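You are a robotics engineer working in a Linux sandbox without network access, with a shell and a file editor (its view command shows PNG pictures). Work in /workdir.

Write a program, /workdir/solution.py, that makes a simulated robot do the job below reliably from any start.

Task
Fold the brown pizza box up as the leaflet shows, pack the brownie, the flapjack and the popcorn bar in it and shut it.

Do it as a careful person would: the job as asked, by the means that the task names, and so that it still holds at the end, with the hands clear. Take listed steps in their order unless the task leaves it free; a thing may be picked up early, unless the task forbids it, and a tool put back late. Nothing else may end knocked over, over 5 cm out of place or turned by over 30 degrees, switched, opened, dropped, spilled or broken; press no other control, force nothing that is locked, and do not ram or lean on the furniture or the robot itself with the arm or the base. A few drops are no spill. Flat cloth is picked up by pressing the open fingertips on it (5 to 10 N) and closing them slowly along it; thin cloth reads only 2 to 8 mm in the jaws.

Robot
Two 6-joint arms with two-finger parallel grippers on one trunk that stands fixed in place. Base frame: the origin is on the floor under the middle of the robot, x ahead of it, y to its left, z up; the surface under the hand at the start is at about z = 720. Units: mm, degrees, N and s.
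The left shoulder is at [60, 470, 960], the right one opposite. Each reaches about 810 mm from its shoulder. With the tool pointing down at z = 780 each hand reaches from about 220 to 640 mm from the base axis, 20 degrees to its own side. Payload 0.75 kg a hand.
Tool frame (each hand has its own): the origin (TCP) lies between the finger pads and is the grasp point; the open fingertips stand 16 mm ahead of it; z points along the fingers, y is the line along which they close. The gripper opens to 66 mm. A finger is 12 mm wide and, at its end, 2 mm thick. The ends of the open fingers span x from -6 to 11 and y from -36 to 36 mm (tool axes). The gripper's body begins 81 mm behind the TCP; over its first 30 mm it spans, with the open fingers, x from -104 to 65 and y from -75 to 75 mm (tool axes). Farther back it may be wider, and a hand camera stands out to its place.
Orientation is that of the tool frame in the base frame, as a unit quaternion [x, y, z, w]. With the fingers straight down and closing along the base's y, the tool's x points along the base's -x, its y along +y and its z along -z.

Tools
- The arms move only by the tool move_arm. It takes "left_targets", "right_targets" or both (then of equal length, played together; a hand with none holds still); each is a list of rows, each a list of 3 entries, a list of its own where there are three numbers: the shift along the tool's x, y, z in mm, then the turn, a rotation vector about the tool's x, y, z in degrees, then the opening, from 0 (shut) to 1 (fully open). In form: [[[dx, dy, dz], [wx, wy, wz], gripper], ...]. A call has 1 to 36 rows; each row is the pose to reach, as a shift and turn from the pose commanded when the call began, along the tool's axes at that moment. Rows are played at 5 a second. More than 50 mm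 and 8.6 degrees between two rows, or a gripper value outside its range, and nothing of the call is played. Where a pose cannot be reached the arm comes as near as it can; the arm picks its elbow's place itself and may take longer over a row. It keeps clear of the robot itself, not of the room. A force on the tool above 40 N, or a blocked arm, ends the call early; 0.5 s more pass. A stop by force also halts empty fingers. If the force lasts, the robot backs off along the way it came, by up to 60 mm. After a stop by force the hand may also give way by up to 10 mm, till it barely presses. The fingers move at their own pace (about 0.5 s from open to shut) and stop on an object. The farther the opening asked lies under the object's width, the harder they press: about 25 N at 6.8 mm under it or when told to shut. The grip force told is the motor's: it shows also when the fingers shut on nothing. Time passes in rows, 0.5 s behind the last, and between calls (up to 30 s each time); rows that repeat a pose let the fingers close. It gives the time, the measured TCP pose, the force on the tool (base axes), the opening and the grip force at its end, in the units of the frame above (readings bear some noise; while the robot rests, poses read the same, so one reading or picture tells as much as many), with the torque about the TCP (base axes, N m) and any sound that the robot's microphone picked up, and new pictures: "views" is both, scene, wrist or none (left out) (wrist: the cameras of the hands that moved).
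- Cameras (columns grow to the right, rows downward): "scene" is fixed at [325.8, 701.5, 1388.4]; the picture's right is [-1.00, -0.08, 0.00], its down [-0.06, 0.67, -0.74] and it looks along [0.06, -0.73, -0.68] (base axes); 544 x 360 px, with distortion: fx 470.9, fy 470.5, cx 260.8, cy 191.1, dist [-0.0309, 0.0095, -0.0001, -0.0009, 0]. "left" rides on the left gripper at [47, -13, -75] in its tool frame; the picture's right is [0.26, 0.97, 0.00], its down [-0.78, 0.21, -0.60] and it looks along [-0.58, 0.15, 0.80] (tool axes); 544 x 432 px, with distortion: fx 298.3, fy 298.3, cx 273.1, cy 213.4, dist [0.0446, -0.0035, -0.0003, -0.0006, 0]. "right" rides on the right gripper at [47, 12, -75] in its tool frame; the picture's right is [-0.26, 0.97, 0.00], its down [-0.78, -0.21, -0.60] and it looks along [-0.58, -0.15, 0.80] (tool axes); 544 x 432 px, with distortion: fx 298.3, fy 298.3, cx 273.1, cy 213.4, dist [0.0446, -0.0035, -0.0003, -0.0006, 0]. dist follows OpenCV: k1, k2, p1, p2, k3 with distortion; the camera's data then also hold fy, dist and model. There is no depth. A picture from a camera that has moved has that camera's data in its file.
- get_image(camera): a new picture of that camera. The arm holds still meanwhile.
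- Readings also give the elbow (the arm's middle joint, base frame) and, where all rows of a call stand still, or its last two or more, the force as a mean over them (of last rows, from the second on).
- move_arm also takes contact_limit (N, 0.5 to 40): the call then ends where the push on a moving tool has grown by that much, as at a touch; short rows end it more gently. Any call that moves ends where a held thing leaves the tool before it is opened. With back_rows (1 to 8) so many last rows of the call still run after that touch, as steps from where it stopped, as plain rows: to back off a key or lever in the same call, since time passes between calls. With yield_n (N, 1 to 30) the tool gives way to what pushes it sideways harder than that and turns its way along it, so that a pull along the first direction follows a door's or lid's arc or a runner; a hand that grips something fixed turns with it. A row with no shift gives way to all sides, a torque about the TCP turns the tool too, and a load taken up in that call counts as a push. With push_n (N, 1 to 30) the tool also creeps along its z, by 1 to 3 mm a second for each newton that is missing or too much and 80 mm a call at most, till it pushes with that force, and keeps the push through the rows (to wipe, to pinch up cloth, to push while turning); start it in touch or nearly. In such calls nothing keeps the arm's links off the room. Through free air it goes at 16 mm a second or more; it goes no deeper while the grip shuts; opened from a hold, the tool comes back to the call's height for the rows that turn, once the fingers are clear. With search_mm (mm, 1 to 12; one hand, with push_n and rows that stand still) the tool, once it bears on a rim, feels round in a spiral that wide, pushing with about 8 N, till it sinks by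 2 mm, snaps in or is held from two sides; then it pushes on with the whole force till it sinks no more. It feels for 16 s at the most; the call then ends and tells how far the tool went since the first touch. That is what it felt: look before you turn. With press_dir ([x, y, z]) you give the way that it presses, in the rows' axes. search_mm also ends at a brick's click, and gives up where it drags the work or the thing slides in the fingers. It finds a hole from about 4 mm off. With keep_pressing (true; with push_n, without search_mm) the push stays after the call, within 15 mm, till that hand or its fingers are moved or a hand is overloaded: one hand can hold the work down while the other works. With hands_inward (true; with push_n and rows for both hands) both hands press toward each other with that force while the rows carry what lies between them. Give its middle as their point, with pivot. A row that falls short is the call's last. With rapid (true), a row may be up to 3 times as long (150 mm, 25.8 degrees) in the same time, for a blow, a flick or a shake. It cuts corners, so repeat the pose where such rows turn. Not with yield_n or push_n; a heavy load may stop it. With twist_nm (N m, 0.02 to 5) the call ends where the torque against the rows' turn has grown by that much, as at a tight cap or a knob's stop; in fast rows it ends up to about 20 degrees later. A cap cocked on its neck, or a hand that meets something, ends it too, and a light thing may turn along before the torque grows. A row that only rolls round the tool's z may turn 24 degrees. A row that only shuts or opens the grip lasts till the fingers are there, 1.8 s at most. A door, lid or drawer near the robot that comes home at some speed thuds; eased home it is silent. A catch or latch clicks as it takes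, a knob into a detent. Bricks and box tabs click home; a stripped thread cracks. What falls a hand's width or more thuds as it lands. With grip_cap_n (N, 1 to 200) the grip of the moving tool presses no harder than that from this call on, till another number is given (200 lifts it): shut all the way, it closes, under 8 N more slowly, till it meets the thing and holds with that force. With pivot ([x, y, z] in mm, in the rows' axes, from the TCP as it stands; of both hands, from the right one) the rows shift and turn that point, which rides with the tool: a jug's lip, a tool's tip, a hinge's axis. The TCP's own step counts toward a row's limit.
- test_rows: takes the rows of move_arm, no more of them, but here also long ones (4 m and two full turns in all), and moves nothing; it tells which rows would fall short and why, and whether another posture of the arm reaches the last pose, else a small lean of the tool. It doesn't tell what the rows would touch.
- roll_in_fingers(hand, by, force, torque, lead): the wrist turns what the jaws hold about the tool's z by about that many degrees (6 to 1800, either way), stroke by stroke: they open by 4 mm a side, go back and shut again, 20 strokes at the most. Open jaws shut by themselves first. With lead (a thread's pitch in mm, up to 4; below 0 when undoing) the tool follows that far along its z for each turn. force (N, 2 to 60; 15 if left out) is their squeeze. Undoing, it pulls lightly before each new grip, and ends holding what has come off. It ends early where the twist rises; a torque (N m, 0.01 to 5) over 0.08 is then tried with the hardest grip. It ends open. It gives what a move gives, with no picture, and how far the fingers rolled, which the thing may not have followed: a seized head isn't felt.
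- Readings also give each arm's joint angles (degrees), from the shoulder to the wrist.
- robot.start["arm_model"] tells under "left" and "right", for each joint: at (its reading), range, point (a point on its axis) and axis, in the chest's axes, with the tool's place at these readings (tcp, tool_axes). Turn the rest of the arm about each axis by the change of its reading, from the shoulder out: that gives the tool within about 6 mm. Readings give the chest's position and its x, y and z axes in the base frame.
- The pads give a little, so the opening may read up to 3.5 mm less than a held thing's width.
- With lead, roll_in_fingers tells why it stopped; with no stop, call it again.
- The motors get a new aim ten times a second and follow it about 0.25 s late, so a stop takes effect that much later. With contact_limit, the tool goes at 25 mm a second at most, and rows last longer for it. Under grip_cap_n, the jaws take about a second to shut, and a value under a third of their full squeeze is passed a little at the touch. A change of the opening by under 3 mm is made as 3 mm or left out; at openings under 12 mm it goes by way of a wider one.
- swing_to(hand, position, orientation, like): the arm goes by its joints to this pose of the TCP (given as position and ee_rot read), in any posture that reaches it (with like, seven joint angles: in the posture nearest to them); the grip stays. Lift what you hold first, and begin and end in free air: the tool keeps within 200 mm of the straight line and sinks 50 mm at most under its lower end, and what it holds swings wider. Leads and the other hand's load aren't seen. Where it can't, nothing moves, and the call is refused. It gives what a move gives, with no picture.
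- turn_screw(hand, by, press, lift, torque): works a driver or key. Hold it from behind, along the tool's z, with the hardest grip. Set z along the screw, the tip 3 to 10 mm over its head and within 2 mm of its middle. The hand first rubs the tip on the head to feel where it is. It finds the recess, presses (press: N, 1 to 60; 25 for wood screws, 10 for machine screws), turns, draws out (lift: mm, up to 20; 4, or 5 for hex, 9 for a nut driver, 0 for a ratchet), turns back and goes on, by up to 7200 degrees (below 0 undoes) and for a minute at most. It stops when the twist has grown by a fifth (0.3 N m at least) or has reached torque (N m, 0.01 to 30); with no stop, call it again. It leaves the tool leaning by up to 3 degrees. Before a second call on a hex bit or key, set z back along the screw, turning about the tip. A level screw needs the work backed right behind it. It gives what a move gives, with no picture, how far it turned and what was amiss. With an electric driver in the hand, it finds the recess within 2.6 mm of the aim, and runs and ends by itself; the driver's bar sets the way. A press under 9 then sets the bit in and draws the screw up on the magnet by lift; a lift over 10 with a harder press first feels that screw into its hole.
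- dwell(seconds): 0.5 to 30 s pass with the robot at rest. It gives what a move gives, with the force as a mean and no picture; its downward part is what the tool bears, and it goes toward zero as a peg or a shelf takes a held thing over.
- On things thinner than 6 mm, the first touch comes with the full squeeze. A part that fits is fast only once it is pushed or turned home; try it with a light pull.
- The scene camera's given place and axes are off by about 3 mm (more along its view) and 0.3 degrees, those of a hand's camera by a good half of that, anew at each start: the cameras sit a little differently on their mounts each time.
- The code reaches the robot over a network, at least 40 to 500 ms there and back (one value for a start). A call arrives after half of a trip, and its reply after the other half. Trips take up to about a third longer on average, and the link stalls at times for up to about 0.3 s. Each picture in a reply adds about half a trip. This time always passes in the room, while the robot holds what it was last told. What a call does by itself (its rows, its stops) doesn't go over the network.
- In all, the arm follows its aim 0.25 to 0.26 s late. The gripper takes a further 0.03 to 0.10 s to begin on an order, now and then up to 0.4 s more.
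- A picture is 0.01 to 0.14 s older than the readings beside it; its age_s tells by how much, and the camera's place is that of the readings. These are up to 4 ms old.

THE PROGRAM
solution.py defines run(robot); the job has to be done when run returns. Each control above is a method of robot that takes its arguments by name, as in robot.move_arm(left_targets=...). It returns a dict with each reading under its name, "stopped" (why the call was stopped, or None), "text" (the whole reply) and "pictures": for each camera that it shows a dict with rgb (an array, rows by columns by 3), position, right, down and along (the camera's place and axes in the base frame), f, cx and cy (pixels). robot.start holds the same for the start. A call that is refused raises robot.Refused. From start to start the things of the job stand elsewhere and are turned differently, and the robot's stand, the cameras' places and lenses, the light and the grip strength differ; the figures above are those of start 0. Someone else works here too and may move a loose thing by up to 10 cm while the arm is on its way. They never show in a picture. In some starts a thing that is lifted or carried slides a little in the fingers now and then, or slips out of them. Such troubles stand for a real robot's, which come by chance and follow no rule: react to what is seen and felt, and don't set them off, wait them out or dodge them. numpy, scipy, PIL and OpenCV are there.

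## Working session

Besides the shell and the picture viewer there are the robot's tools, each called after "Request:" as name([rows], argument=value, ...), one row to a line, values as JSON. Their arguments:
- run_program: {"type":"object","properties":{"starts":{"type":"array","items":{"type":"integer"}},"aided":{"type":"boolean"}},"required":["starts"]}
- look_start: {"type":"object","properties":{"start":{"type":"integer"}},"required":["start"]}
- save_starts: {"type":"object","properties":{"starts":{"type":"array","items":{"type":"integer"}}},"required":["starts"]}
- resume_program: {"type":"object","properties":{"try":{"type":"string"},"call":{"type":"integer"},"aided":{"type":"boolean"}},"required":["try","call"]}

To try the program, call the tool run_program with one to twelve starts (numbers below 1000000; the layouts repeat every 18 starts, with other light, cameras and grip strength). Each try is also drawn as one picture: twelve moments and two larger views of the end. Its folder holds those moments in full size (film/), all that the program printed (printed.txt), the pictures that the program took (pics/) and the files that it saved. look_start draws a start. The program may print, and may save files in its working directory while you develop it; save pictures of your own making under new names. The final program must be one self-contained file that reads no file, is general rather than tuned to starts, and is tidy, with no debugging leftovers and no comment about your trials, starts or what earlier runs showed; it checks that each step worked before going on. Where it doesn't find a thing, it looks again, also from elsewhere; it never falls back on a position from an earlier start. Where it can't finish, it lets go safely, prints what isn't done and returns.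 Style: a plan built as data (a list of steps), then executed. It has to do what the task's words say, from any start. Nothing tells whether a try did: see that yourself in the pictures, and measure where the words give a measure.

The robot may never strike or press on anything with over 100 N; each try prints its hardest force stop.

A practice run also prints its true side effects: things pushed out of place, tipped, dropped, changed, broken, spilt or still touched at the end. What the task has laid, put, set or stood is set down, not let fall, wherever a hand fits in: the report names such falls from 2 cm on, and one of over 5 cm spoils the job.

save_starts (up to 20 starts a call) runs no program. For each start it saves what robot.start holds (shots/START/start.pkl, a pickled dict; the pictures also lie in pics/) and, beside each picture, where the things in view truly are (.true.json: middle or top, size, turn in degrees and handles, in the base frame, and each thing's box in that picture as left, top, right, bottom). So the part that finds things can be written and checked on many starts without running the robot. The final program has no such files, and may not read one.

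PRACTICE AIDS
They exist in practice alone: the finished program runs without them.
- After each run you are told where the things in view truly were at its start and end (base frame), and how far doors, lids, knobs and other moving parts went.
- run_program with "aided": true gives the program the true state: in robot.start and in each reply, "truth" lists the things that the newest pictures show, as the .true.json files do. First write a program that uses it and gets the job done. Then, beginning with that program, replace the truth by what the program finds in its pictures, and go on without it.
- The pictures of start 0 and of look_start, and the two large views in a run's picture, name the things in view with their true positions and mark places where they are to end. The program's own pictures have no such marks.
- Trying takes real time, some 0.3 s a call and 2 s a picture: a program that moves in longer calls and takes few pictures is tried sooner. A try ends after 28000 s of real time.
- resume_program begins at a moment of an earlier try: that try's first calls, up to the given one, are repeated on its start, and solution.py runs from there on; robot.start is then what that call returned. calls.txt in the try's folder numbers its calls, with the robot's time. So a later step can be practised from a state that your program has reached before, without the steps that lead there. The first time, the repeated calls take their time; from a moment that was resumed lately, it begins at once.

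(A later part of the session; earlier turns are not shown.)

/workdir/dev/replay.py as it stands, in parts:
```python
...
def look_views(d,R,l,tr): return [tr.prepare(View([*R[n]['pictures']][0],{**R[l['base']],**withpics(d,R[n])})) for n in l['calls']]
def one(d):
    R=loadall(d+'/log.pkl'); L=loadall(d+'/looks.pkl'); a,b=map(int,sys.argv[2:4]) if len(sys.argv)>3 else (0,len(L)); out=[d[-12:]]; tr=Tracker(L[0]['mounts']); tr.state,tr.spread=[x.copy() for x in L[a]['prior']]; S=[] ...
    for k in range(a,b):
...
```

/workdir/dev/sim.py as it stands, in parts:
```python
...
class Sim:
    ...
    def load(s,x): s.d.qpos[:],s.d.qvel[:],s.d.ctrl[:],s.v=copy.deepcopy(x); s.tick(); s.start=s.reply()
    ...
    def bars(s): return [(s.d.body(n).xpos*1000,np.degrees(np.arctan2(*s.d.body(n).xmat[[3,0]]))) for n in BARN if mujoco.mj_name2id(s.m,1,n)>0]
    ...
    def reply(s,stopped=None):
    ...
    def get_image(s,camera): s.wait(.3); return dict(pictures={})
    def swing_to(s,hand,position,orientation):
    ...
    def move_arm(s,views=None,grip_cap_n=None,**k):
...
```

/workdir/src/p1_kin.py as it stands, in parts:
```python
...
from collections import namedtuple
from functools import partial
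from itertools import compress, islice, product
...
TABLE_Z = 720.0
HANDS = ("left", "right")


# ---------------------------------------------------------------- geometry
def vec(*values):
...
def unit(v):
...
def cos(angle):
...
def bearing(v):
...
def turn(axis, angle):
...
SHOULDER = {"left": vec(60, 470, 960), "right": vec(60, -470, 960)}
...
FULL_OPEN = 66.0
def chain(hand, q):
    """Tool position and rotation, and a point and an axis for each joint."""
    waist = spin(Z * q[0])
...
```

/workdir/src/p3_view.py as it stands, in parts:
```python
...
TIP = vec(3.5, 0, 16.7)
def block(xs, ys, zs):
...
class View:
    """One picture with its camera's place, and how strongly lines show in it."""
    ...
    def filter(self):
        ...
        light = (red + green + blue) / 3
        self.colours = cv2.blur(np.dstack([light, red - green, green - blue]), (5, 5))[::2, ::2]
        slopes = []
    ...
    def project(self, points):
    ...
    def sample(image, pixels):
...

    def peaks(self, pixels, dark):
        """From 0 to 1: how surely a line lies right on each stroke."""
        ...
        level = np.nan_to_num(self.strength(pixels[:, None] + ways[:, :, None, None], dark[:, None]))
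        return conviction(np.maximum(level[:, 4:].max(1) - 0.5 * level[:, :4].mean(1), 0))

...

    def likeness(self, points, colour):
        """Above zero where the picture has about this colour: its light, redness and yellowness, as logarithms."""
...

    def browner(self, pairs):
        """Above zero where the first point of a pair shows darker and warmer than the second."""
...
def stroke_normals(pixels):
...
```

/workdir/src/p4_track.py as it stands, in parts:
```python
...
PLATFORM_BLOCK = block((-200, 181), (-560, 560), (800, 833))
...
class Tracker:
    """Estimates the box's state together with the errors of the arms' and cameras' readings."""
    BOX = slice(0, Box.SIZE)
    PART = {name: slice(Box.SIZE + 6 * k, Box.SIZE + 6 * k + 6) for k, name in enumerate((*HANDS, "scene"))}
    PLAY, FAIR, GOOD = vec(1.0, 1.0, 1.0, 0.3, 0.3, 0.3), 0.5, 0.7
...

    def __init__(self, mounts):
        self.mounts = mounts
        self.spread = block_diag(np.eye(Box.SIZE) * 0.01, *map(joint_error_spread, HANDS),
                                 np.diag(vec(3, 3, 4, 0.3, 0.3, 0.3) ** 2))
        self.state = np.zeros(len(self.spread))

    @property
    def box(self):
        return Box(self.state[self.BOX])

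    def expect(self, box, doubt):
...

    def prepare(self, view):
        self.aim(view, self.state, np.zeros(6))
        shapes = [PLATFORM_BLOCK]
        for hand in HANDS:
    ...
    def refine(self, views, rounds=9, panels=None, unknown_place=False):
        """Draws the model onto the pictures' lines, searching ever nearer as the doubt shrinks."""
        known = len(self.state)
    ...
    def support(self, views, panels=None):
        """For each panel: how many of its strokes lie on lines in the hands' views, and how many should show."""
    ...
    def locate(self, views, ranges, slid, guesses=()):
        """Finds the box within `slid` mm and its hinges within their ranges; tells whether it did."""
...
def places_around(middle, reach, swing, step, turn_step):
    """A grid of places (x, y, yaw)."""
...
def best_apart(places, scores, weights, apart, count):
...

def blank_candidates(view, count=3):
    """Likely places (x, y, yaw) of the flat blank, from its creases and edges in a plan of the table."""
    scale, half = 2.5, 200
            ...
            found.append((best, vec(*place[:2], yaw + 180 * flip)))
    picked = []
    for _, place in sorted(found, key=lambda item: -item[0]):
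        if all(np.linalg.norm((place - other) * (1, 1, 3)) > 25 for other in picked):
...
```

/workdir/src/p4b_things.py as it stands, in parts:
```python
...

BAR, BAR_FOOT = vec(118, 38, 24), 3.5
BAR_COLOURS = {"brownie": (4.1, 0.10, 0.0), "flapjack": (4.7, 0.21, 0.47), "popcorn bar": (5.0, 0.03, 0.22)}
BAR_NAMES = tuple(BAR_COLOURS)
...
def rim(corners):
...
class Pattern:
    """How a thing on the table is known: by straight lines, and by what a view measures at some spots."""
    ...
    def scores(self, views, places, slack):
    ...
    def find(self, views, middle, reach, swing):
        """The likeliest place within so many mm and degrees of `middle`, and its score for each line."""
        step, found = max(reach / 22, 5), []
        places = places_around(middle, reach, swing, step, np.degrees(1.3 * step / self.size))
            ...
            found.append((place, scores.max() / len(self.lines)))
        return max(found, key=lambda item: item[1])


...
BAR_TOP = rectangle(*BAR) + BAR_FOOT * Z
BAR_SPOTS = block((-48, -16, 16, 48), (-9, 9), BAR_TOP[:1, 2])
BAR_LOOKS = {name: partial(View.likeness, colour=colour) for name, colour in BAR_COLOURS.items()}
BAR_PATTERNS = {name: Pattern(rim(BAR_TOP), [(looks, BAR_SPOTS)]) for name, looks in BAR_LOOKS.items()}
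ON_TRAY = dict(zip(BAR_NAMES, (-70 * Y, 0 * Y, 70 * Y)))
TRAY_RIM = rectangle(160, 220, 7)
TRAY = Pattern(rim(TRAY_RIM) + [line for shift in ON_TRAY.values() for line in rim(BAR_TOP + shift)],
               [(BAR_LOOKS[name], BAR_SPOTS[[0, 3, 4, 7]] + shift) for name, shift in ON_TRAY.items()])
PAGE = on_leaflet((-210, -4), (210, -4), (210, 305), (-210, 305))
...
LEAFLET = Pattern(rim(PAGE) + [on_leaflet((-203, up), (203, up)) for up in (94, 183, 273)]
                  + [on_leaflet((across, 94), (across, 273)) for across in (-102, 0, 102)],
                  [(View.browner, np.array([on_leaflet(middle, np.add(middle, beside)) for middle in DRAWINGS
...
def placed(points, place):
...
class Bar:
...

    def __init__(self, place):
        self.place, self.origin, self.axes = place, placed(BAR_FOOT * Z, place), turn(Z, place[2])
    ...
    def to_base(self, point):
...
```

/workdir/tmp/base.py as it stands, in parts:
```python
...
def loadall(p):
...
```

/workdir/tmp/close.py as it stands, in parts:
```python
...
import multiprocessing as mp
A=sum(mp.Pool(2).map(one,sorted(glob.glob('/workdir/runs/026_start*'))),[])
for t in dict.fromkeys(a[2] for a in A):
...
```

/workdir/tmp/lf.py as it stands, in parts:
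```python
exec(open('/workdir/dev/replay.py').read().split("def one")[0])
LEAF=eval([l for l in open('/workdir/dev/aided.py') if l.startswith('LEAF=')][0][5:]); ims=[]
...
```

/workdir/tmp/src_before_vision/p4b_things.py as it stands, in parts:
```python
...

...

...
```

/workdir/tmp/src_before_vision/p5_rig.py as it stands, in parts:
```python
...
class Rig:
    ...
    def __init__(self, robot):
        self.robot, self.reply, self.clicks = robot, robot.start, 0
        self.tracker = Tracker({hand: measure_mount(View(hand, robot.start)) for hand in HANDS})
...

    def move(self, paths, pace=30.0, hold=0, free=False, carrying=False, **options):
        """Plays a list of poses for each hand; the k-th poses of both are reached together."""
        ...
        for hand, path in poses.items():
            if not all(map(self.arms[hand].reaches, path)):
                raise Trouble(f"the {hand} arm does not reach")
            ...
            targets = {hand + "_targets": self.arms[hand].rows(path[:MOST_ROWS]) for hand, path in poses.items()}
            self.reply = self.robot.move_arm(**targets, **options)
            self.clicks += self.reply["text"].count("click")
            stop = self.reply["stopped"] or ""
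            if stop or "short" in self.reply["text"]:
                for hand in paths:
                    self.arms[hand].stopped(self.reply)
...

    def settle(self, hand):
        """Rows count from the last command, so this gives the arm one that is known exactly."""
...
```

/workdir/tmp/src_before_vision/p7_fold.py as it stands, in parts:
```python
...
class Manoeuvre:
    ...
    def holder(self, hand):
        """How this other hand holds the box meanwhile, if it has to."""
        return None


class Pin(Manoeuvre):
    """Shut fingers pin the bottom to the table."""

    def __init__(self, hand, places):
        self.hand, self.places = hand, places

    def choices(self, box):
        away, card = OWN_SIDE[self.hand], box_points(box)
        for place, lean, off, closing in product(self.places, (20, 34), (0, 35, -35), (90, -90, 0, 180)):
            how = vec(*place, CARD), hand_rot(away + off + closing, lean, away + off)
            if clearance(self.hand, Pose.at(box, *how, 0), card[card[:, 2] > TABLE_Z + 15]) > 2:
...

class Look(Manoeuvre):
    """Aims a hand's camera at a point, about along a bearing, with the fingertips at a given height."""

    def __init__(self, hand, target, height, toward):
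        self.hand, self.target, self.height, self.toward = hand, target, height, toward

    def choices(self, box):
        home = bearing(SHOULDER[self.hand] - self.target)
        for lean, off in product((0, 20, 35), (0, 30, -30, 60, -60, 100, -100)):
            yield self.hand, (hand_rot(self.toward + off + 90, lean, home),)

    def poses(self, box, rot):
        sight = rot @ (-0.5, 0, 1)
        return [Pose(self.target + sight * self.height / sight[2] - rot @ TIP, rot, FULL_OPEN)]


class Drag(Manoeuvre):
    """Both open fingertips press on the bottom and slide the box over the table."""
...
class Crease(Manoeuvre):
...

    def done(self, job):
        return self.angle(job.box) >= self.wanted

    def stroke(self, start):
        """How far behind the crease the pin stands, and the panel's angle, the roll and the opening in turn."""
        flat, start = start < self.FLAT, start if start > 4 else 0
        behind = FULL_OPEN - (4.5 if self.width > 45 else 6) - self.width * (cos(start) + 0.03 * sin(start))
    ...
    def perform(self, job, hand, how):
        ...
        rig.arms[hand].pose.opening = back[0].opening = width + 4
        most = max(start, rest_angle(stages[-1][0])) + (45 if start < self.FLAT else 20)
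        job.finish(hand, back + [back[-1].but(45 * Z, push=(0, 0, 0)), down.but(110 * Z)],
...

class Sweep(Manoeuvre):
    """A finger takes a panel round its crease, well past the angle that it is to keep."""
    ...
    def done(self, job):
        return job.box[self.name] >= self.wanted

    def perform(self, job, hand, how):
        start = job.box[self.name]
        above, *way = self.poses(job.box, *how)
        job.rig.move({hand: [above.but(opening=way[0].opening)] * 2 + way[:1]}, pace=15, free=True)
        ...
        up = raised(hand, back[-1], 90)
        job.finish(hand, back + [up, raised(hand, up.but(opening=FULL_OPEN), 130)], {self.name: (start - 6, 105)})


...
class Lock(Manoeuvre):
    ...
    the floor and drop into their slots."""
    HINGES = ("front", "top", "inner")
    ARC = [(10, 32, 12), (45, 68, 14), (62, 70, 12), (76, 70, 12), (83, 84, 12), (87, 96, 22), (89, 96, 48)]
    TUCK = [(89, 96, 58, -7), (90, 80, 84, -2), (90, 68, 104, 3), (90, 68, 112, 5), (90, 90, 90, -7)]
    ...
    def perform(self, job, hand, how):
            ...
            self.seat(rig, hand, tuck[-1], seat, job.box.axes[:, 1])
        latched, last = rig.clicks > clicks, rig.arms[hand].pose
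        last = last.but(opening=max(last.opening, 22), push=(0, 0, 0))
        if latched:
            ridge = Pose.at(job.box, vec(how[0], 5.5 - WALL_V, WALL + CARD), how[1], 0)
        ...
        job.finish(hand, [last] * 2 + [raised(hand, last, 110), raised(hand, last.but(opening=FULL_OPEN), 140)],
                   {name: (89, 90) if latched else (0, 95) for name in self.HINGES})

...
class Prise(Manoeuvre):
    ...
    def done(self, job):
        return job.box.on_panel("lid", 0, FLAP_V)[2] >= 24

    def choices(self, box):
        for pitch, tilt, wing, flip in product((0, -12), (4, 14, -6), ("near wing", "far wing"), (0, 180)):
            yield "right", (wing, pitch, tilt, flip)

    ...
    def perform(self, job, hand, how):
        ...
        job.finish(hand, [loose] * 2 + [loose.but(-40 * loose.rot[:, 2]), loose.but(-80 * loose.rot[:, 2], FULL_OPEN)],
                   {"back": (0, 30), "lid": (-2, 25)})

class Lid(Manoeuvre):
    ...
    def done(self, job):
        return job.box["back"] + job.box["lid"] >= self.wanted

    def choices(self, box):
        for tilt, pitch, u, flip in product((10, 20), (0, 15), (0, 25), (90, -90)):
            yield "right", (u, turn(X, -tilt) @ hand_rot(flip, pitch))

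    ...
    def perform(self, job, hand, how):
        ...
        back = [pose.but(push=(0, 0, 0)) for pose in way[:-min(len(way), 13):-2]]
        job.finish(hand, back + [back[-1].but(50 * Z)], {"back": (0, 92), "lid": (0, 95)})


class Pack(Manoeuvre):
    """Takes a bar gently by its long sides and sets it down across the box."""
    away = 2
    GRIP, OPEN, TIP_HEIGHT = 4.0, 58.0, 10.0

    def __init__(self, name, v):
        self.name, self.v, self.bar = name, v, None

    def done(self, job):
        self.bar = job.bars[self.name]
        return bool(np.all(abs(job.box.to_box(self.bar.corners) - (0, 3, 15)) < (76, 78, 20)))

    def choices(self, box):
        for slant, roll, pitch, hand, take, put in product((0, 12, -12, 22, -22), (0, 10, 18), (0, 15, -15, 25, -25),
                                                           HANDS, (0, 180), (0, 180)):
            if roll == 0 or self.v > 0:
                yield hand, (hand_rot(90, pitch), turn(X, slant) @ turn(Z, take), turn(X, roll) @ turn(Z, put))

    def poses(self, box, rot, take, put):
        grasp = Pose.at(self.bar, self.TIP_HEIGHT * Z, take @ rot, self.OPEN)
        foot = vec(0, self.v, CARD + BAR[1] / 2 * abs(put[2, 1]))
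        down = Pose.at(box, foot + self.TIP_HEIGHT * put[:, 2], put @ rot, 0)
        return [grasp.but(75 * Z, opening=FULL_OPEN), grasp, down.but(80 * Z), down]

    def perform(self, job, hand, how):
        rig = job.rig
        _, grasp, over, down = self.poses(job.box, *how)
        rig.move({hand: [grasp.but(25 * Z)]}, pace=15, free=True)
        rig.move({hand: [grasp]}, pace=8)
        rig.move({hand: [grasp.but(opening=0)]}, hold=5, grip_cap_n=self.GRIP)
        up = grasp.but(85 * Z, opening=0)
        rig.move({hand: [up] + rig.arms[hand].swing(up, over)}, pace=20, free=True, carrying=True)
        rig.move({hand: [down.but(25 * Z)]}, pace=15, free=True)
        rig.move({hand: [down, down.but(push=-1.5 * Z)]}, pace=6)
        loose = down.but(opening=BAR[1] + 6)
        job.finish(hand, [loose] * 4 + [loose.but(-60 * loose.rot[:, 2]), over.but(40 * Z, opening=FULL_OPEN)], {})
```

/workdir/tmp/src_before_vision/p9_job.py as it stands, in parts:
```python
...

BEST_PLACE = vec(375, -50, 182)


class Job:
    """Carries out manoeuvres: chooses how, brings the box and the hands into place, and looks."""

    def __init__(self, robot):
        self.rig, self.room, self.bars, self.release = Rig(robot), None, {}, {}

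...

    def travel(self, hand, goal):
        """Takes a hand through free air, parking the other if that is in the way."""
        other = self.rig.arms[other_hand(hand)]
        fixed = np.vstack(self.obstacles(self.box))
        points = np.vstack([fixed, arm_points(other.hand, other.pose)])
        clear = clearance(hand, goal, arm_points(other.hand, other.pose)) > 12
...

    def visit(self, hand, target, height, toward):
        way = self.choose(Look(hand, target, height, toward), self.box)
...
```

```bash
cd /workdir; export OMP_NUM_THREADS=1; python3 - <<'E'
exec(open('tmp/ed.py').read())
sub('src/p4_track.py',
(("    def __init__(self, mounts):","    @property"),'''    def __init__(self, mounts):
        self.mounts = mounts
        self.forget()

    def forget(self):
        self.spread = block_diag(np.eye(Box.SIZE) * 0.01, *map(joint_error_spread, HANDS),
                                 np.diag(vec(3, 3, 4, 0.3, 0.3, 0.3) ** 2))
        self.state = np.zeros(len(self.spread))

'''),
("    def prepare(self, view):","    def prepare(self, view, screens=()):"),
("shapes = [PLATFORM_BLOCK]","shapes = [PLATFORM_BLOCK, *screens]"),
(("    picked = []\n    for _, place in sorted",None),'''    scores, places = map(np.array, zip(*found))
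    return [Box(np.r_[place, np.zeros(Box.SIZE - 3)]) for place in best_apart(places, scores, (1, 1, 3), 25, 3)]


'''),
("def blank_candidates(view, count=3):\n    \"\"\"Likely places (x, y, yaw) of the flat blank,","def blank_candidates(view):\n    \"\"\"The flat blank in its likeliest places,"))
sub('src/p5_rig.py',
(("    def settle(self, hand):",None),'''    def swing(self, hand, pos, rot):
        """Rows count from the last command, so this gives the arm one that is known exactly."""
        try:
            self.reply = self.robot.swing_to(hand=hand, position=pos.tolist(),
                                             orientation=Rotation.from_matrix(rot).as_quat().tolist())
        except self.robot.Refused as refusal:
            raise Trouble(f"the {hand} arm cannot swing there") from refusal
        self.arms[hand].restart(self.reply, FULL_OPEN)
        self.arms[hand].command = pos, rot

    def views(self, *cameras, screens=()):
        """These cameras' pictures, from the last reply if it has them."""
        replies = [self.reply if name in self.reply.get("pictures", {}) else self.robot.get_image(camera=name)
                   for name in cameras]
        return [self.tracker.prepare(View(name, {**self.reply, **reply}), screens) for name, reply in zip(cameras, replies)]


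'''),
("            self.reply = self.robot.move_arm(**targets, **options)\n","""            try:
                self.reply = self.robot.move_arm(**targets, **options)
            except self.robot.Refused as refusal:
                self.reply = {**self.reply, "stopped": str(refusal), "text": ""}
"""))
sub('src/p7_fold.py',
('''        """How this other hand holds the box meanwhile, if it has to."""
        return None
''','''        """How this other hand holds the box meanwhile, if it has to."""
        return None

    def ranges(self, box):
        """The angles between which the hinges that it moves may end."""
        return {}

    def aim(self, job, hands):
        job.look(hands, {}, slid=3)

    def recover(self, job):
        job.let_go()
        job.look(CAMERAS, self.ranges(job.box))
'''),
(("class Look(Manoeuvre):","    def poses(self, box, rot):\n        sight"),'''class Look(Manoeuvre):
    """Aims a hand's camera at a point, with the fingertips at a given height above it."""

    def __init__(self, hand, target, height, rots):
        self.hand, self.target, self.height, self.rots = hand, target, height, rots

    @staticmethod
    def along(hand, target, height, toward):
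        """The look about along this bearing."""
        home = bearing(SHOULDER[hand] - target)
        return Look(hand, target, height, [hand_rot(toward + off + 90, lean, home)
                                           for lean, off in product((0, 20, 35), (0, 30, -30, 60, -60, 100, -100))])

    def choices(self, box):
        return ((self.hand, (rot,)) for rot in self.rots)

'''),
("""        return self.angle(job.box) >= self.wanted

    def stroke""","""        return self.angle(job.box) + job.box["front"] * ("top" in self.hinges) >= self.wanted

    def ranges(self, box):
        start = self.angle(box)
        most = max(start, rest_angle(self.stroke(start)[1][-1][0])) + (35 if start < self.FLAT else 20)
        return {self.hinges[0]: (box[self.hinges[0]] - np.clip(start, 2, 12), most)}

    def stroke"""),
(("        most = max(start, rest_angle(stages[-1][0]))","class Sweep"),'''        aslant = Look(hand, box.to_base(self.middle - 15 * self.out), 110,
                      [self.pose(box, how, 0, roll, 0).rot for roll in (24, 30, 16, -16)])
        job.finish(hand, back + [back[-1].but(45 * Z, push=(0, 0, 0)), down.but(100 * Z)], self.ranges(box), aslant)
        self.wanted -= start > max(self.wanted - 8, 70)


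'''),
("""        return job.box[self.name] >= self.wanted
""","""        return job.box[self.name] >= self.wanted

    def ranges(self, box):
        return {self.name: (max(box[self.name] - 25, -2), 110)}
"""),
("130)], {self.name: (start - 6, 105)})\n","130)], self.ranges(job.box))\n        self.wanted -= start > self.wanted - 8\n"),
("""    def done(self, job):
        return sum(job.box[name] for name in self.HINGES) > 250
""","""    def done(self, job):
        return self.latched or (self.tries < 7 and sum(job.box[name] for name in self.HINGES) > 263)

    def ranges(self, box):
        return {name: (89, 90) if self.latched else (0, 98) for name in self.HINGES}
"""),
("""    HINGES = ("front", "top", "inner")
""","""    latched, HINGES = False, ("front", "top", "inner")
"""),
("latched, last = rig.clicks > clicks","self.latched, last = rig.clicks > clicks"),("        if latched:","        if self.latched:"),
("{name: (89, 90) if latched else (0, 95) for name in self.HINGES})","self.ranges(job.box))"),
("""FLAP_V)[2] >= 24
""","""FLAP_V)[2] >= 24

    def ranges(self, box):
        return {"back": (0, 34), "lid": (-2, 25)}
"""),
("""{"back": (0, 30), "lid": (-2, 25)})""","self.ranges(job.box))"),
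("""        return job.box["back"] + job.box["lid"] >= self.wanted
""","""        return job.box["back"] + job.box["lid"] >= self.wanted

    def ranges(self, box):
        return {"back": (0, self.arc[-1][0] + 3), "lid": (-2, max(self.arc[-1][1] + 5, 30))}
"""),
("""        job.finish(hand, back + [back[-1].but(50 * Z)], {"back": (0, 92), "lid": (0, 95)})
""","""        job.finish(hand, back + [back[-1].but(50 * Z)], self.ranges(job.box),
                   Look.along("left", job.box.to_base((0, -30, 0)), 190, job.box.yaw + 90))
"""),
(("class Pack(Manoeuvre):",None),'''class Pack(Manoeuvre):
    """Takes a bar gently by its long sides and sets it down across the box."""
    away = 2
    GRIP, OPEN, TIP_HEIGHT, LIFT = 4.0, 58.0, 10.0, 70.0

    def __init__(self, name, v):
        self.name, self.v, self.bar, self.taken = name, v, None, None

    def done(self, job):
        self.bar = job.bars[self.name]
        return bool(np.all(abs(job.box.to_box(self.bar.top)[:, :2] - (0, self.v)) < (76, 40 - self.tries)))

    def aim(self, job, hands):
        self.bar = job.find_bar(self.name, hands[0])

    def choices(self, box):
        for slant, roll, pitch, hand, take, put in product((0, 12, -12, 22, -22), (0, 10, 18), (0, 15, -15, 25, -25),
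                                                           HANDS, (0, 180), (0, 180)):
            if roll == 0 or self.v > 0:
                yield hand, (hand_rot(90, pitch), turn(X, slant) @ turn(Z, take), turn(X, roll) @ turn(Z, put))

    def poses(self, box, rot, take, put):
        grasp = Pose.at(self.bar, self.TIP_HEIGHT * Z, take @ rot, self.OPEN)
        foot = vec(0, self.v, CARD + BAR[1] / 2 * abs(put[2, 1]))
        down = Pose.at(box, foot + self.TIP_HEIGHT * put[:, 2], put @ rot, 0)
        return [grasp.but(80 * Z, opening=FULL_OPEN), grasp, down.but(self.LIFT * Z), down]

    def perform(self, job, hand, how):
        rig = job.rig
        _, grasp, over, _ = self.poses(job.box, *how)
        rig.move({hand: [grasp.but(25 * Z)]}, pace=15, free=True)
        rig.move({hand: [grasp]}, pace=8)
        rig.move({hand: [grasp.but(opening=0)]}, hold=8, grip_cap_n=self.GRIP)
        self.taken = hand, grasp.but(opening=0)
        self.carry(job, over)
        held = over.pos + block((-75, 75), (-24, 24), (-8, 36)) @ over.rot.T
        if not job.sees_box(rig.views(*HANDS, screens=[held])) and self.tries > 5:
            raise Trouble("the box is no longer where it was")
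        self.set_down(job, self.poses(job.box, *how)[-1])
        job.look([hand, "scene"], {})
        job.find_bar(self.name, hand)

    def holds(self, job):
        """Whether the jaws have the bar; it is taken to have come along as far as the hand."""
        hand, grasp = self.taken
        now = job.rig.measured(hand)
        along = now.rot @ grasp.rot.T @ self.bar.axes[:, 0]
        job.bars[self.name] = Bar(vec(*(now.pos + now.rot @ TIP)[:2], bearing(along)))
        return 15 < now.opening < self.OPEN - 6

    def carry(self, job, goal):
        arm = job.rig.arms[self.taken[0]]
        up = arm.pose.but(Z * max(goal.pos[2] - arm.pose.pos[2], 0))
        for way in ([arm.pose.but(10 * Z)], [up] + arm.swing(up, goal)):
            job.rig.move({arm.hand: way}, pace=18, free=len(way) > 1, carrying=True)
            if not self.holds(job):
                raise Trouble(f"the jaws do not hold the {self.name}")

    def set_down(self, job, down):
        hand, rig = self.taken[0], job.rig
        rig.move({hand: [down.but(20 * Z)]}, pace=12, free=True, carrying=True)
        rig.move({hand: [down, down.but(push=-1.5 * Z)]}, pace=6)
        self.holds(job)
        self.taken, loose = None, down.but(opening=max(rig.measured(hand).opening, BAR[1]) + 6)
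        out = loose.but(-50 * loose.rot[:, 2])
        rig.move({hand: [loose] * 5 + [out, raised(hand, out, 125).but(opening=FULL_OPEN)]}, pace=12, free=True)

    def recover(self, job):
        """A bar that is still in the jaws goes back to where it lay."""
        if self.taken and self.holds(job):
            with suppress(Trouble):
                self.carry(job, self.taken[1].but(self.LIFT * Z))
                self.set_down(job, self.taken[1])
        self.taken = None
        super().recover(job)
        job.find_bar(self.name, "left", from_here=False)


'''))
sub('src/p1_kin.py',("from functools","from contextlib import suppress\nfrom functools"),('HANDS = ("left", "right")\n','HANDS = ("left", "right")\nCAMERAS = (*HANDS, "scene")\n'))
sub('src/p4_track.py',('enumerate((*HANDS, "scene"))','enumerate(CAMERAS)'))
sub('src/p9_job.py',
("BEST_PLACE = vec(375, -50, 182)\n",'''BEST_PLACE = vec(375, -50, 182)
LOOKOUTS = [{"left": vec(340, 230, 950), "right": vec(330, -150, 960)},
            {"right": vec(360, -260, 990), "left": vec(380, 140, 980)},
            {"left": vec(310, 340, 980), "right": vec(300, -40, 980)}]
FIRST_LOOKS = [("right", (0, 130, 0), 170, -60), ("right", (0, 40, 0), 130, 80), ("right", (-20, 120, 0), 90, 10),
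               ("left", (0, -90, 0), 160, -90), ("left", (0, -110, 0), 110, -10), ("left", (0, -120, 0), 80, -140)]
'''),
("""    def travel(self, hand, goal):
        \"\"\"Takes a hand through free air, parking the other if that is in the way.\"\"\"
""","""    def travel(self, hand, goal):
        \"\"\"Takes a hand through free air, parking the other if that is in the way.\"\"\"
        if self.rig.arms[hand].pose.rows_to(goal, 0.1) == 1:
            return
"""),
(("    def visit(self, hand,",None),'''    def visit(self, look):
        """The view that this look gives, in a list; none if the hand cannot get there."""
        way = self.choose(look, self.box)
        with suppress(Trouble):
            if way:
                self.travel(look.hand, look.poses(self.box, *way.how)[0])
                return self.rig.views(look.hand)
        return []

    def survey(self):
        """Finds the blank and what stands around it, from one lookout or the next."""
        views = self.rig.views(*CAMERAS)
        for lookout in LOOKOUTS:
            with suppress(Trouble):
                self.rig.tracker.forget()
                for hand, place in lookout.items():
                    self.rig.swing(hand, place, hand_rot(90, 15))
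                return self.explore(self.rig.views("right", "left", "scene") + views)
        raise Trouble("the blank, the leaflet and the bars are not all to be seen")

    def explore(self, views):
        """Looks at the blank from several sides, which also tells how far the arms' readings are off."""
        if not self.rig.tracker.locate(views[:1], {}, 10, blank_candidates(views[0])):
            raise Trouble("the blank is not to be seen")
        self.furnish(views)
        for hand, point, height, toward in FIRST_LOOKS:
            seen = self.visit(Look.along(hand, self.box.to_base(point), height, toward))
            if seen:
                self.look(["scene"] * (height > 150), {}, 0.1, seen)
        if not self.furnish(views + self.visit(Look.along("left", self.bars["flapjack"].origin, 150, -20))):
            raise Trouble("the leaflet or the tray is not to be seen")

    def furnish(self, views):
        """Puts the leaflet and the tray with its bars into the room; tells whether they showed clearly."""
        views = [self.rig.tracker.prepare(view) for view in views]
        leaflet, leaflet_score = LEAFLET.find(views, vec(self.box.origin[0] + 310, self.box.origin[1], -90), 300, 30)
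        tray, tray_score = TRAY.find(views, vec(440, 220, 0), 300, 180)
        self.room = Room([fill(placed(PAGE, leaflet), 15), fill(placed(TRAY_RIM, tray), 12)], self.box)
        self.bars = {name: Bar(vec(*placed(shift, tray)[:2], tray[2])) for name, shift in ON_TRAY.items()}
        return min(leaflet_score, tray_score) > 0.45

    def sees_box(self, views):
        return self.rig.tracker.locate(views, {}, 3)

    def look(self, cameras, ranges, slid=36, earlier=()):
        """Finds the box anew. Where that fails, it looks from elsewhere and searches farther."""
        rig = self.rig
        if rig.tracker.locate([*earlier, *rig.views(*cameras)], ranges, slid):
            return
        rig.move({hand: [raised(hand, arm.pose, 150)] for hand, arm in rig.arms.items()}, pace=20, free=True)
        for hand, toward in (("left", -70), ("right", 60), ("left", -10), ("right", 0)):
            seen = self.visit(Look.along(hand, self.box.origin, 210, toward))
            if seen and rig.tracker.locate(seen + rig.views(other_hand(hand), "scene"), ranges, 125):
                return
        raise Trouble("the box is not to be found")

    def find_bar(self, name, hand, from_here=True):
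        """Finds a bar near where it was, else farther off and from other sides."""
        place = self.bars[name].place
        looks = [Look.along(hand, self.bars[name].origin, 200, toward) for toward in (-20, -100, 60)]
        for look in [None] * from_here + looks:
            views = self.visit(look) if look else self.rig.views(hand)
            found, score = BAR_PATTERNS[name].find(views, place, 160 if look else 40, 90) if views else (place, 0)
            if score > BAR_SURE:
                self.bars[name] = Bar(found)
                return self.bars[name]
        raise Trouble(f"the {name} is not to be found")

    def attempt(self, manoeuvre):
        way = self.choose(manoeuvre, self.box)
        if not manoeuvre.stops and (way is None or self.astray()) and self.make_room(manoeuvre):
            return
        if way is None:
            raise Trouble("there is no room for it")
        other = other_hand(way.hand)
        holder, poses = manoeuvre.holder(other), manoeuvre.poses(self.box, *way.how)
        stations = {other: holder.poses(self.box, *way.hold.how)[0]} if way.hold else {}
        stations[way.hand] = poses[0]
        idle = arm_points(other, self.rig.arms[other].pose)
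        if not way.hold and min(clearance(way.hand, pose, idle) for pose in poses) < 40:
            self.travel(other, parked(other))
        for station in stations.items():
            self.travel(*station)
        manoeuvre.aim(self, list(stations))
        aimed = manoeuvre.poses(self.box, *way.how)[1]
        if np.linalg.norm(aimed.pos - poses[1].pos) > 10 or aimed.rot[:, 0] @ poses[1].rot[:, 0] < cos(8):
            return
        for station in stations.items():
            self.travel(*station)
        angles, failed = self.box.state[3:], manoeuvre.failed
        manoeuvre.failed += (way.number,)
        if way.hold:
            holder.perform(self, other, way.hold.how)
        manoeuvre.perform(self, way.hand, way.how)
        if max(self.box.state[3:] - angles) > 5:
            manoeuvre.failed = failed

    def finish(self, hand, way, ranges, second_look=None):
        """Withdraws both hands and sees where the box is and where, within these ranges, its hinges are."""
        self.rig.move({hand: way}, pace=14, free=True)
        release, self.release = self.release, {}
        if release:
            self.rig.move(release, pace=20, free=True)
        views = self.rig.views(hand, *release) + (self.visit(second_look) if second_look else [])
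        self.look(["scene"], ranges, earlier=views)

    def let_go(self):
        """Stops pressing, frees what the jaws hold and lifts both hands clear."""
        self.release = {}
        for hand, arm in sorted(self.rig.arms.items(), key=lambda item: item[1].pose.push.any()):
            for _ in range(3):
                with suppress(Trouble):
                    width = self.rig.measured(hand).opening
                    loose = arm.pose.but(opening=min(width + 10 * (width > 1), FULL_OPEN), push=(0, 0, 0))
                    up = raised(hand, loose, 130)
                    self.rig.move({hand: [loose] * 3 + [up, up.but(opening=FULL_OPEN)]},
                                  pace=12, checked=False, grip_cap_n=200)
                    self.rig.swing(hand, *arm.command)
                    break

    def carry_out(self, manoeuvres):
        """Attempts the first of the manoeuvres that is not done, until the last one is."""
        while not manoeuvres[-1].done(self):
            manoeuvre = next(manoeuvre for manoeuvre in manoeuvres if not manoeuvre.done(self))
            if manoeuvre.tries == 0:
                raise Trouble("every try has failed")
            manoeuvre.tries -= 1
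            try:
                self.attempt(manoeuvre)
            except Trouble:
                manoeuvre.recover(self)


def build_plan():
    """The steps in their order: what each is to achieve, and the manoeuvres that lead there."""
    return [
        ("fold the far side up", [Crease(["far side"], 12), Side("far side", 85.5, 151)]),
        ("fold the near side up", [Crease(["near side"], 12), Side("near side", 85.5, 149)]),
        ("fold the far back ear in", [Ear("far back ear", 86, 169)]),
        ("fold the near back ear in", [Ear("near back ear", 86, 169)]),
        ("fold the far front ear in", [Ear("far front ear", 81, 159)]),
        ("fold the near front ear in", [Ear("near front ear", 81, 160)]),
        ("fold the front up, over and down", [Crease(["top", "inner"], 10), Lock()]),
        ("fold the far wing in", [Crease(["far wing"], 89)]),
        ("fold the near wing in", [Crease(["near wing"], 89)]),
        ("fold the flap in", [Crease(["flap"], 96)]),
        ("fold the back wall up", [Prise(), Lid(26, [(14, 10), (84, 12)])]),
        ("pack the brownie", [Pack("brownie", 56)]),
        ("pack the flapjack", [Pack("flapjack", 7)]),
        ("pack the popcorn bar", [Pack("popcorn bar", -41)]),
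        ("shut the lid", [Lid(174, [(14, 10), (86, 14), (88, 60), (90, 90)])]),
    ]


def run(robot):
    job, plan = Job(robot), build_plan()
    try:
        job.survey()
        while plan:
            job.carry_out(plan[0][1])
            plan.pop(0)
        print("The box is folded, packed and shut.")
    except Trouble as trouble:
        job.let_go()
        print(f"Stopped because {trouble}. Not done: {'; '.join(goal for goal, _ in plan)}.")
'''))
sub('src/p5_rig.py',("carrying=False, **options","carrying=False, checked=True, **options"),("            if not all(map(","            if checked and not all(map("))
sub('src/p4b_things.py',("BAR, BAR_FOOT = vec(118, 38, 24), 3.5","BAR, BAR_FOOT, BAR_SURE = vec(118, 38, 24), 3.5, 0.4"))
E
cat > tmp/sv.py <<'E'
# survey + bar finding on the logged views of a run
exec(open('/workdir/dev/replay.py').read().split("def one")[0]); np.set_printoptions(precision=0)
def one(d):
    R=loadall(d+'/log.pkl'); L=loadall(d+'/looks.pkl'); tr=Tracker(L[0]['mounts']); t=time.process_time()
    vs=look_views(d,R,dict(base=2,calls=[3,4]),tr); ok=tr.locate(vs[:1],{},10,blank_candidates(vs[0])); f=lambda vs:'%.2f'%np.divide(*tr.support(vs).sum(1)); o=f'{d[-2:]} {ok} {f(vs[:1])}'
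    for l in L:
        if l['tag']=='survey': v=look_views(d,R,l,tr); o+=f" {tr.locate(v,{},.1)*1}:{f(v)}"; last=l
    o+=f' d{abs(tr.state-last["post"][0]).max():.1f} {time.process_time()-t:.1f}s'; C=[]
    for l in L[4:]:
        for n in l['calls']:
            c,p=[*R[n]['pictures'].items()][0]; T={t['name']:t for t in R[n].get('truth',[])}
            if c in HANDS and 'flapjack' in T: w=vec(*T['flapjack']['centre'])-p['position']; C.append((unit(w)@p['along']-unit(w)[2],n,l))
    C.sort(key=lambda c:-c[0]); V=[tr.prepare(vs[1])]+[look_views(d,R,dict(l,calls=[n]),tr)[0] for _,n,l in C[:1]]
    for v in V:
        o+='\n   '
        for n in BAR_NAMES:
            t=L[-1]['things'][n]; p=vec(*t['centre'][:2],t['yaw']); q,s=BAR_PATTERNS[n].find([v],p,160,90); px=v.project(placed(BAR_SPOTS,p)); c=np.median(v.sample(v.colours.copy(),px/2),0)
            P=places_around(p,160,90,4,4); S=BAR_PATTERNS[n].scores([v],P,2)/12; far=np.hypot(*(P-p)[:,:2].T)>50
            o+=f" {q-p} {s:.2f}/{S[far].max():.2f} v{v.sample(v.clear,px).sum()} ({c[0]:.1f} {c[1]:.2f} {c[2]:.2f})"
    return o
import multiprocessing as mp
for r in mp.Pool(2).imap(one,sorted(glob.glob('/workdir/runs/026_start*'))): print(r)
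E
python3 tmp/sv.py; python3 - <<'E'
import pickle,numpy as np
A=np.array([[*r['left_position'],*r['right_position']] for r in (pickle.load(open(f'/workdir/shots/{s}/start.pkl','rb')) for s in range(18))]); print(A.min(0),A.max(0))
E
```

```text
t0 True 0.90 1:0.89 1:0.84 1:0.89 1:0.91 1:0.89 1:0.89 d0.2 4.4s
    [-7.  1.  0.] 0.57/0.41 v8 (4.1 -0.01 -0.12) [-1.  2.  2.] 0.55/0.39 v8 (4.6 0.12 0.34) [-1.  3. -1.] 0.72/0.49 v8 (4.9 -0.07 0.12)
    [-3.  2. -3.] 0.35/0.34 v6 (4.0 -0.01 -0.12) [-2.  4.  2.] 0.53/0.31 v8 (4.6 0.13 0.31) [-2.  3. -2.] 0.70/0.51 v8 (4.9 -0.05 0.12)
10 True 0.94 1:0.95 1:0.88 1:0.95 1:0.88 1:0.93 1:0.91 d0.2 5.7s
    [-4.  3.  0.] 0.87/0.41 v8 (4.3 0.14 0.02) [-3.  4.  3.] 0.91/0.46 v8 (4.8 0.25 0.48) [-1.  3.  0.] 0.93/0.46 v8 (5.1 0.08 0.25)
    [  34. -121.  -92.] 0.28/0.28 v0 (3.5 0.03 0.06) [ 29. -73.  -0.] 0.39/0.33 v0 (3.5 0.04 0.07) [-6. -2. -3.] 0.80/0.50 v8 (5.2 0.08 0.23)
11 True 0.93 1:0.93 1:0.89 1:0.97 1:0.85 1:0.87 1:0.86 d0.2 3.3s
    [-7.  1.  1.] 0.82/0.39 v8 (4.1 0.03 -0.06) [-6.  3.  0.] 0.85/0.45 v8 (4.7 0.16 0.43) [-6.  3.  1.] 1.00/0.50 v8 (5.0 -0.00 0.19)
    [-4.  1. -1.] 0.55/0.23 v6 (4.0 0.01 -0.07) [-7.  2.  1.] 0.74/0.41 v8 (4.6 0.17 0.43) [-6.  0.  0.] 0.95/0.63 v8 (4.9 0.01 0.19)
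12 True 0.92 1:0.94 1:0.85 1:0.93 1:0.89 1:0.90 1:0.91 d0.1 4.1s
    [-1. -1. -1.] 1.04/0.40 v8 (4.2 0.11 -0.00) [ 2. -1. -2.] 1.00/0.40 v8 (4.7 0.24 0.47) [-1. -3.  2.] 0.62/0.46 v5 (5.1 0.05 0.21)
    [ 1. -0. -1.] 1.02/0.43 v8 (4.3 0.09 -0.01) [ 5. -6. -0.] 0.44/0.37 v2 (4.2 0.13 0.23) [145.  -7.  12.] 0.37/0.37 v0 (3.7 0.03 0.11)
t3 True 0.92 1:0.92 1:0.87 1:0.96 1:0.86 1:0.94 1:0.89 d0.1 4.5s
    [ 4. -2.  0.] 0.93/0.44 v8 (4.4 0.12 -0.01) [3. 0. 2.] 1.06/0.41 v8 (4.9 0.23 0.46) [2. 1. 0.] 1.02/0.46 v8 (5.1 0.03 0.20)
    [2. 0. 0.] 0.91/0.37 v8 (4.4 0.12 -0.02) [0. 4. 2.] 0.77/0.29 v6 (4.8 0.21 0.44) [-65. -30.   6.] 0.55/0.55 v4 (4.8 0.02 0.18)
t4 True 0.87 1:0.94 1:0.88 1:0.87 1:0.86 1:0.81 1:0.90 d0.2 3.6s
    [  6. -16.  -0.] 0.83/0.44 v8 (4.3 -0.05 -0.12) [  5. -13.  -1.] 1.03/0.39 v8 (4.7 0.09 0.26) [-120.  -53.  -72.] 0.47/0.47 v0 (4.1 -0.04 0.03)
    [  7. -22.   7.] 0.42/0.33 v2 (3.9 -0.02 -0.07) [  9. -15.   0.] 0.48/0.28 v4 (3.6 -0.01 0.01) [   8. -121.    0.] 0.60/0.60 v5 (4.2 -0.05 0.11)
t8 True 0.90 1:0.96 1:0.87 1:0.97 1:0.83 1:0.88 1:0.89 d1.3 3.9s
    [ 3. -4.  0.] 0.70/0.42 v8 (4.3 0.18 0.09) [ 0. -4.  0.] 0.97/0.39 v8 (4.7 0.23 0.56) [ 4.  3. -3.] 0.67/0.52 v6 (5.0 0.00 0.27)
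    [ 19. -33.  -4.] 0.72/0.43 v8 (4.3 0.19 0.12) [ 1. -8. -1.] 0.79/0.42 v8 (4.7 0.23 0.54) [ -88. -127.   30.] 0.53/0.48 v8 (4.9 0.02 0.29)
t9 True 0.87 1:0.93 1:0.86 1:0.91 1:0.89 1:0.93 1:0.92 d0.7 4.2s
    [-3. -1. -1.] 0.97/0.43 v8 (4.0 0.08 -0.04) [-2. -1.  2.] 0.82/0.35 v8 (4.6 0.17 0.39) [-1. -3. -2.] 0.89/0.51 v8 (4.9 -0.02 0.17)
    [  -9. -122.  -91.] 0.35/0.22 v0 (3.6 0.00 -0.02) [-3. -2.  5.] 0.27/0.23 v3 (4.6 0.13 0.32) [-3. -3. -1.] 0.60/0.39 v6 (4.9 -0.02 0.14)
[ 313.7   87.   946.   275.4 -254.9  922.3] [ 459.1  428.4 1048.1  462.3   16.7 1050. ]
```

```bash
cd /workdir; export OMP_NUM_THREADS=1; python3 - <<'E'
exec(open('tmp/ed.py').read())
sub('src/p3_view.py',
(("    def likeness(self","    def browner"),'''    def likeness(self, points, colour, spread):
        """Above zero where the picture has about this colour: its light, redness and yellowness, as logarithms."""
        if colour not in self.charts:
            misfit = (((self.colours - colour) / (spread * vec(5.5, 1, 1.45))) ** 2).sum(2)
            self.charts[colour] = ((np.exp(-0.5 * misfit) - 0.25) * self.clear[::2, ::2]).astype(np.float32)
        return self.sample(self.charts[colour], self.project(points) / 2)

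'''),
("(5, 5))[::2, ::2]","(5, 5))[::2, ::2].copy()"))
sub('src/p4b_things.py',
("""        \"\"\"The likeliest place within so many mm and degrees of `middle`, and its score for each line.\"\"\"
""","""        \"\"\"Likely places within so many mm and degrees of `middle`, best first, each with its score.\"\"\"
"""),
("        return max(found, key=lambda item: item[1])\n","""        return sorted(found, key=lambda item: -item[1])

    def outline_support(self, view, place):
        \"\"\"From 0 to 1: how surely the view shows all the lines of the thing in this place.\"\"\"
        points = placed(np.linspace(self.lines[:, 0], self.lines[:, 1], 9, axis=1), place)
        pixels = view.project(np.stack([points, points], 1))
        shown = view.sample(view.clear, pixels[:, 0, ::4]).all(1)
        normals = stroke_normals(pixels)[:, None, None]
        peaks = np.max([view.peaks(pixels + off * normals, np.zeros(len(points), bool), 2) for off in (-2, 0, 2)], 0)
        return peaks[shown].sum() / max(shown.sum(), 0.8 * len(shown))
"""),
(("BAR_LOOKS =","ON_TRAY ="),""),
("[(BAR_LOOKS[name], BAR_SPOTS[[0, 3, 4, 7]] + shift) for name, shift in ON_TRAY.items()])","""[(partial(View.likeness, colour=BAR_COLOURS[name], spread=0.1), BAR_SPOTS[[0, 3, 4, 7]] + shift)
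                for name, shift in ON_TRAY.items()])"""),
(("    def __init__(self, place):",None),'''    def __init__(self, place, views):
        """Learns the bar's colour from these views."""
        self.put(place)
        pixels = [view.project(placed(BAR_SPOTS, place)) for view in views]
        colours = np.vstack([view.sample(view.colours, at / 2)[view.sample(view.clear, at) > 0]
                             for view, at in zip(views, pixels)] + [BAR_COLOURS["flapjack"]])
        self.likeness = partial(View.likeness, colour=tuple(np.median(colours, 0)), spread=0.07)
        self.pattern = Pattern(rim(BAR_TOP), [(self.likeness, BAR_SPOTS)])

    def put(self, place):
        self.place, self.origin, self.axes = place, placed(BAR_FOOT * Z, place), turn(Z, place[2])
        self.top = placed(BAR_TOP, place)

    def to_base(self, point):
        return self.origin + np.asarray(point, float) @ self.axes.T

    def sureness(self, view, place):
        return (self.pattern.outline_support(view, place)
                * min(0.5 + self.likeness(view, placed(BAR_SPOTS, place)).mean(), 1))

    def locate(self, view, reach):
        """Finds the bar within `reach` mm of where it was; tells whether it did."""
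        for place, _ in self.pattern.find([view], self.place, reach, 90):
            if self.sureness(view, place) > BAR_SURE:
                self.put(place)
                return True
        return False


'''))
sub('src/p3_view.py',("def peaks(self, pixels, dark):","def peaks(self, pixels, dark, strictness=1):"),("level[:, :4].mean(1), 0))","level[:, :4].mean(1), 0) / strictness)"))
sub('src/p9_job.py',
("self.bars = {name: Bar(vec(*placed(shift, tray)[:2], tray[2])) for name, shift in ON_TRAY.items()}","""self.bars = {name: Bar(vec(*placed(shift, tray)[:2], tray[2]), [view for view in views if view.name == "left"])
                     for name, shift in ON_TRAY.items()}"""),
(("    def find_bar(","    def attempt"),'''    def find_bar(self, name):
        """Finds a bar near where it was, else farther off and from other sides."""
        bar = self.bars[name]
        looks = (Look.along("left", bar.origin, 200, toward) for toward in (-20, -100, 60, -160))
        if not (bar.locate(*self.rig.views("left"), 40)
                or any(bar.locate(view, 170) for look in looks for view in self.visit(look))):
            raise Trouble(f"the {name} is not to be found")

'''))
sub('src/p7_fold.py',
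(("class Pack(Manoeuvre):",None),'''class Pack(Manoeuvre):
    """The left hand takes a bar gently by its long sides and sets it down across the box."""
    away = 2
    GRIP, OPEN, TIP_HEIGHT, LIFT = 4.0, 58.0, 10.0, 68.0

    def __init__(self, name, v):
        self.name, self.v, self.bar, self.grasp = name, v, None, None

    def done(self, job):
        """The bar is to lie in its place; the more tries that takes, the farther off it may be."""
        self.bar = job.bars[self.name]
        return bool(np.all(abs(job.box.to_box(self.bar.top)[:, :2] - (0, self.v)) < (76, 40 - self.tries)))

    def aim(self, job, hands):
        job.find_bar(self.name)

    def choices(self, box):
        for slant, roll, pitch, take, put in product((0, 12, -12, 22, -22), (0, 10, 18), (0, 15, -15, 25, -25),
                                                     (0, 180), (0, 180)):
            if roll == 0 or self.v > 0:
                yield "left", (hand_rot(90, pitch), turn(X, slant) @ turn(Z, take), turn(X, roll) @ turn(Z, put))

    def poses(self, box, rot, take, put):
        grasp = Pose.at(self.bar, self.TIP_HEIGHT * Z, take @ rot, self.OPEN)
        foot = vec(0, self.v, CARD + BAR[1] / 2 * abs(put[2, 1]))
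        down = Pose.at(box, foot + self.TIP_HEIGHT * put[:, 2], put @ rot, 0)
        return [grasp.but(80 * Z, opening=FULL_OPEN), grasp, down.but(self.LIFT * Z), down]

    def perform(self, job, hand, how):
        rig = job.rig
        _, grasp, over, _ = self.poses(job.box, *how)
        rig.move({hand: [grasp.but(25 * Z)]}, pace=15, free=True)
        rig.move({hand: [grasp]}, pace=8)
        self.grasp = grasp.but(opening=0)
        rig.move({hand: [self.grasp]}, hold=8, grip_cap_n=self.GRIP)
        self.carry(rig, over)
        held = over.pos + block((-75, 75), (-24, 24), (-8, 36)) @ over.rot.T
        if not rig.tracker.locate(rig.views(*HANDS, screens=[held]), {}, 3) and self.tries > 5:
            raise Trouble("the box is no longer where it was")
        self.set_down(rig, self.poses(job.box, *how)[-1])
        job.look([hand, "scene"], {})
        job.find_bar(self.name)

    def holds(self, rig):
        """Whether the jaws have the bar, which is taken to have come as far as the hand."""
        now = rig.measured("left")
        self.bar.put(vec(*(now.pos + now.rot @ TIP)[:2], bearing(now.rot[:, 0])))
        return 15 < now.opening < self.OPEN - 6

    def carry(self, rig, goal):
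        arm = rig.arms["left"]
        up = arm.pose.but(Z * max(goal.pos[2] - arm.pose.pos[2], 0))
        for way in ([arm.pose.but(10 * Z)], [up] + arm.swing(up, goal)):
            rig.move({"left": way}, pace=18, free=len(way) > 1, carrying=True)
            if not self.holds(rig):
                raise Trouble(f"the jaws do not hold the {self.name}")

    def set_down(self, rig, down):
        rig.move({"left": [down.but(20 * Z)]}, pace=12, free=True, carrying=True)
        rig.move({"left": [down, down.but(push=-1.5 * Z)]}, pace=6)
        self.holds(rig)
        self.grasp, loose = None, down.but(opening=max(rig.measured("left").opening, BAR[1]) + 6)
        out = loose.but(-50 * loose.rot[:, 2])
        rig.move({"left": [loose] * 5 + [out, raised("left", out, 125).but(opening=FULL_OPEN)]}, pace=12, free=True)

    def recover(self, job):
        """A bar that is still in the jaws goes back to where it lay."""
        if self.grasp and self.holds(job.rig):
            with suppress(Trouble):
                self.carry(job.rig, self.grasp.but(self.LIFT * Z))
                self.set_down(job.rig, self.grasp)
        self.grasp = None
        super().recover(job)
        job.find_bar(self.name)


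'''))
sub('src/p5_rig.py',("self.robot, self.reply, self.clicks = robot, robot.start, 0","self.robot, self.reply, self.clicks, self.bars = robot, robot.start, 0, {}"),
("        return [self.tracker.prepare(View(name, {**self.reply, **reply}), screens) for name, reply in zip(cameras, replies)]","""        screens = [*screens, *(np.vstack([bar.top, bar.top - BAR * Z]) for bar in self.bars.values())]
        return [self.tracker.prepare(View(name, {**self.reply, **reply}), screens)
                for name, reply in zip(cameras, replies)]"""))
sub('src/p9_job.py',("self.rig, self.room, self.bars, self.release = Rig(robot), None, {}, {}","self.rig, self.room, self.release = Rig(robot), None, {}\n        self.bars = self.rig.bars"),
(("        self.bars = {name: Bar(","        return min(leaflet_score"),'''        for name, shift in ON_TRAY.items():
            self.bars[name] = Bar(vec(*placed(shift, tray)[:2], tray[2]), [view for view in views if view.name == "left"])
'''),
("                self.rig.tracker.forget()\n","                self.rig.tracker.forget()\n                self.bars.clear()\n"),
(("        bar = self.bars[name]\n        looks","    def attempt"),'''        bar, uncovered = self.bars[name], self.rig.tracker.prepare
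        looks = (Look.along("left", bar.origin, 200, toward) for toward in (-20, -100, 60, -160))
        if not (bar.locate(uncovered(*self.rig.views("left")), 40)
                or any(bar.locate(uncovered(view), 170) for look in looks for view in self.visit(look))):
            raise Trouble(f"the {name} is not to be found")

'''))
s=open('tmp/sv.py').read(); a=s.index("    for v in V:"); b=s.index("    return o\n")
s=s[:a]+'''    T=L[0]['things']['flapjack']; tray=TRAY.find(V[:1],vec(*T['centre'][:2],T['yaw']),40,10)[0][0]; o=d[-2:]
    for v in V:
        o+=' | '
        for n in BAR_NAMES:
            b=Bar(vec(*placed(ON_TRAY[n],tray)[:2],tray[2]),V[:1]); p=b.place; F=[(np.hypot(*(q-p)[:2]),b.sureness(v,q)) for m in(p,p+(130,0,0),p-(0,130,0)) for q,s in b.pattern.find([v],m,110,90)]
            o+=f" {max([s for e,s in F if e<15]+[0]):.2f}/{max([s for e,s in F if e>40]+[0]):.2f}v{v.sample(v.clear,v.project(placed(BAR_SPOTS,p))).sum()}"
'''+s[b:]; open('tmp/sv.py','w').write(s)
sub('src/p9_job.py',("-90), 300, 30)","-90), 300, 30)[0]"),("300, 180)","300, 180)[0]"))
E
python3 tmp/sv.py
```

```text
t0 |  1.00/0.37v8 1.00/0.44v8 1.00/0.41v8 |  0.80/0.36v6 0.99/0.42v8 0.94/0.52v8
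10 |  0.99/0.57v8 0.99/0.39v8 0.99/0.27v8 |  0.00/0.25v0 0.00/0.25v0 0.99/0.65v7
11 |  0.96/0.38v8 0.99/0.40v8 0.99/0.35v8 |  0.63/0.42v6 0.92/0.33v7 0.83/0.41v8
12 |  0.99/0.40v8 1.00/0.35v8 0.57/0.27v4 |  0.99/0.45v8 0.40/0.25v2 0.00/0.36v0
t3 |  0.99/0.39v8 1.00/0.26v8 0.99/0.35v8 |  0.97/0.30v8 0.82/0.35v6 0.00/0.38v4
t4 |  1.00/0.46v8 1.00/0.40v8 0.00/1.00v0 |  0.41/0.32v4 0.52/0.42v4 0.00/0.43v6
t8 |  0.96/0.38v8 1.00/0.32v8 0.82/0.28v6 |  0.75/0.30v8 0.89/0.29v8 0.78/0.18v8
t9 |  0.99/0.43v8 0.99/0.54v8 0.99/0.55v8 |  0.00/0.14v0 0.32/0.54v3 0.67/0.37v6
```

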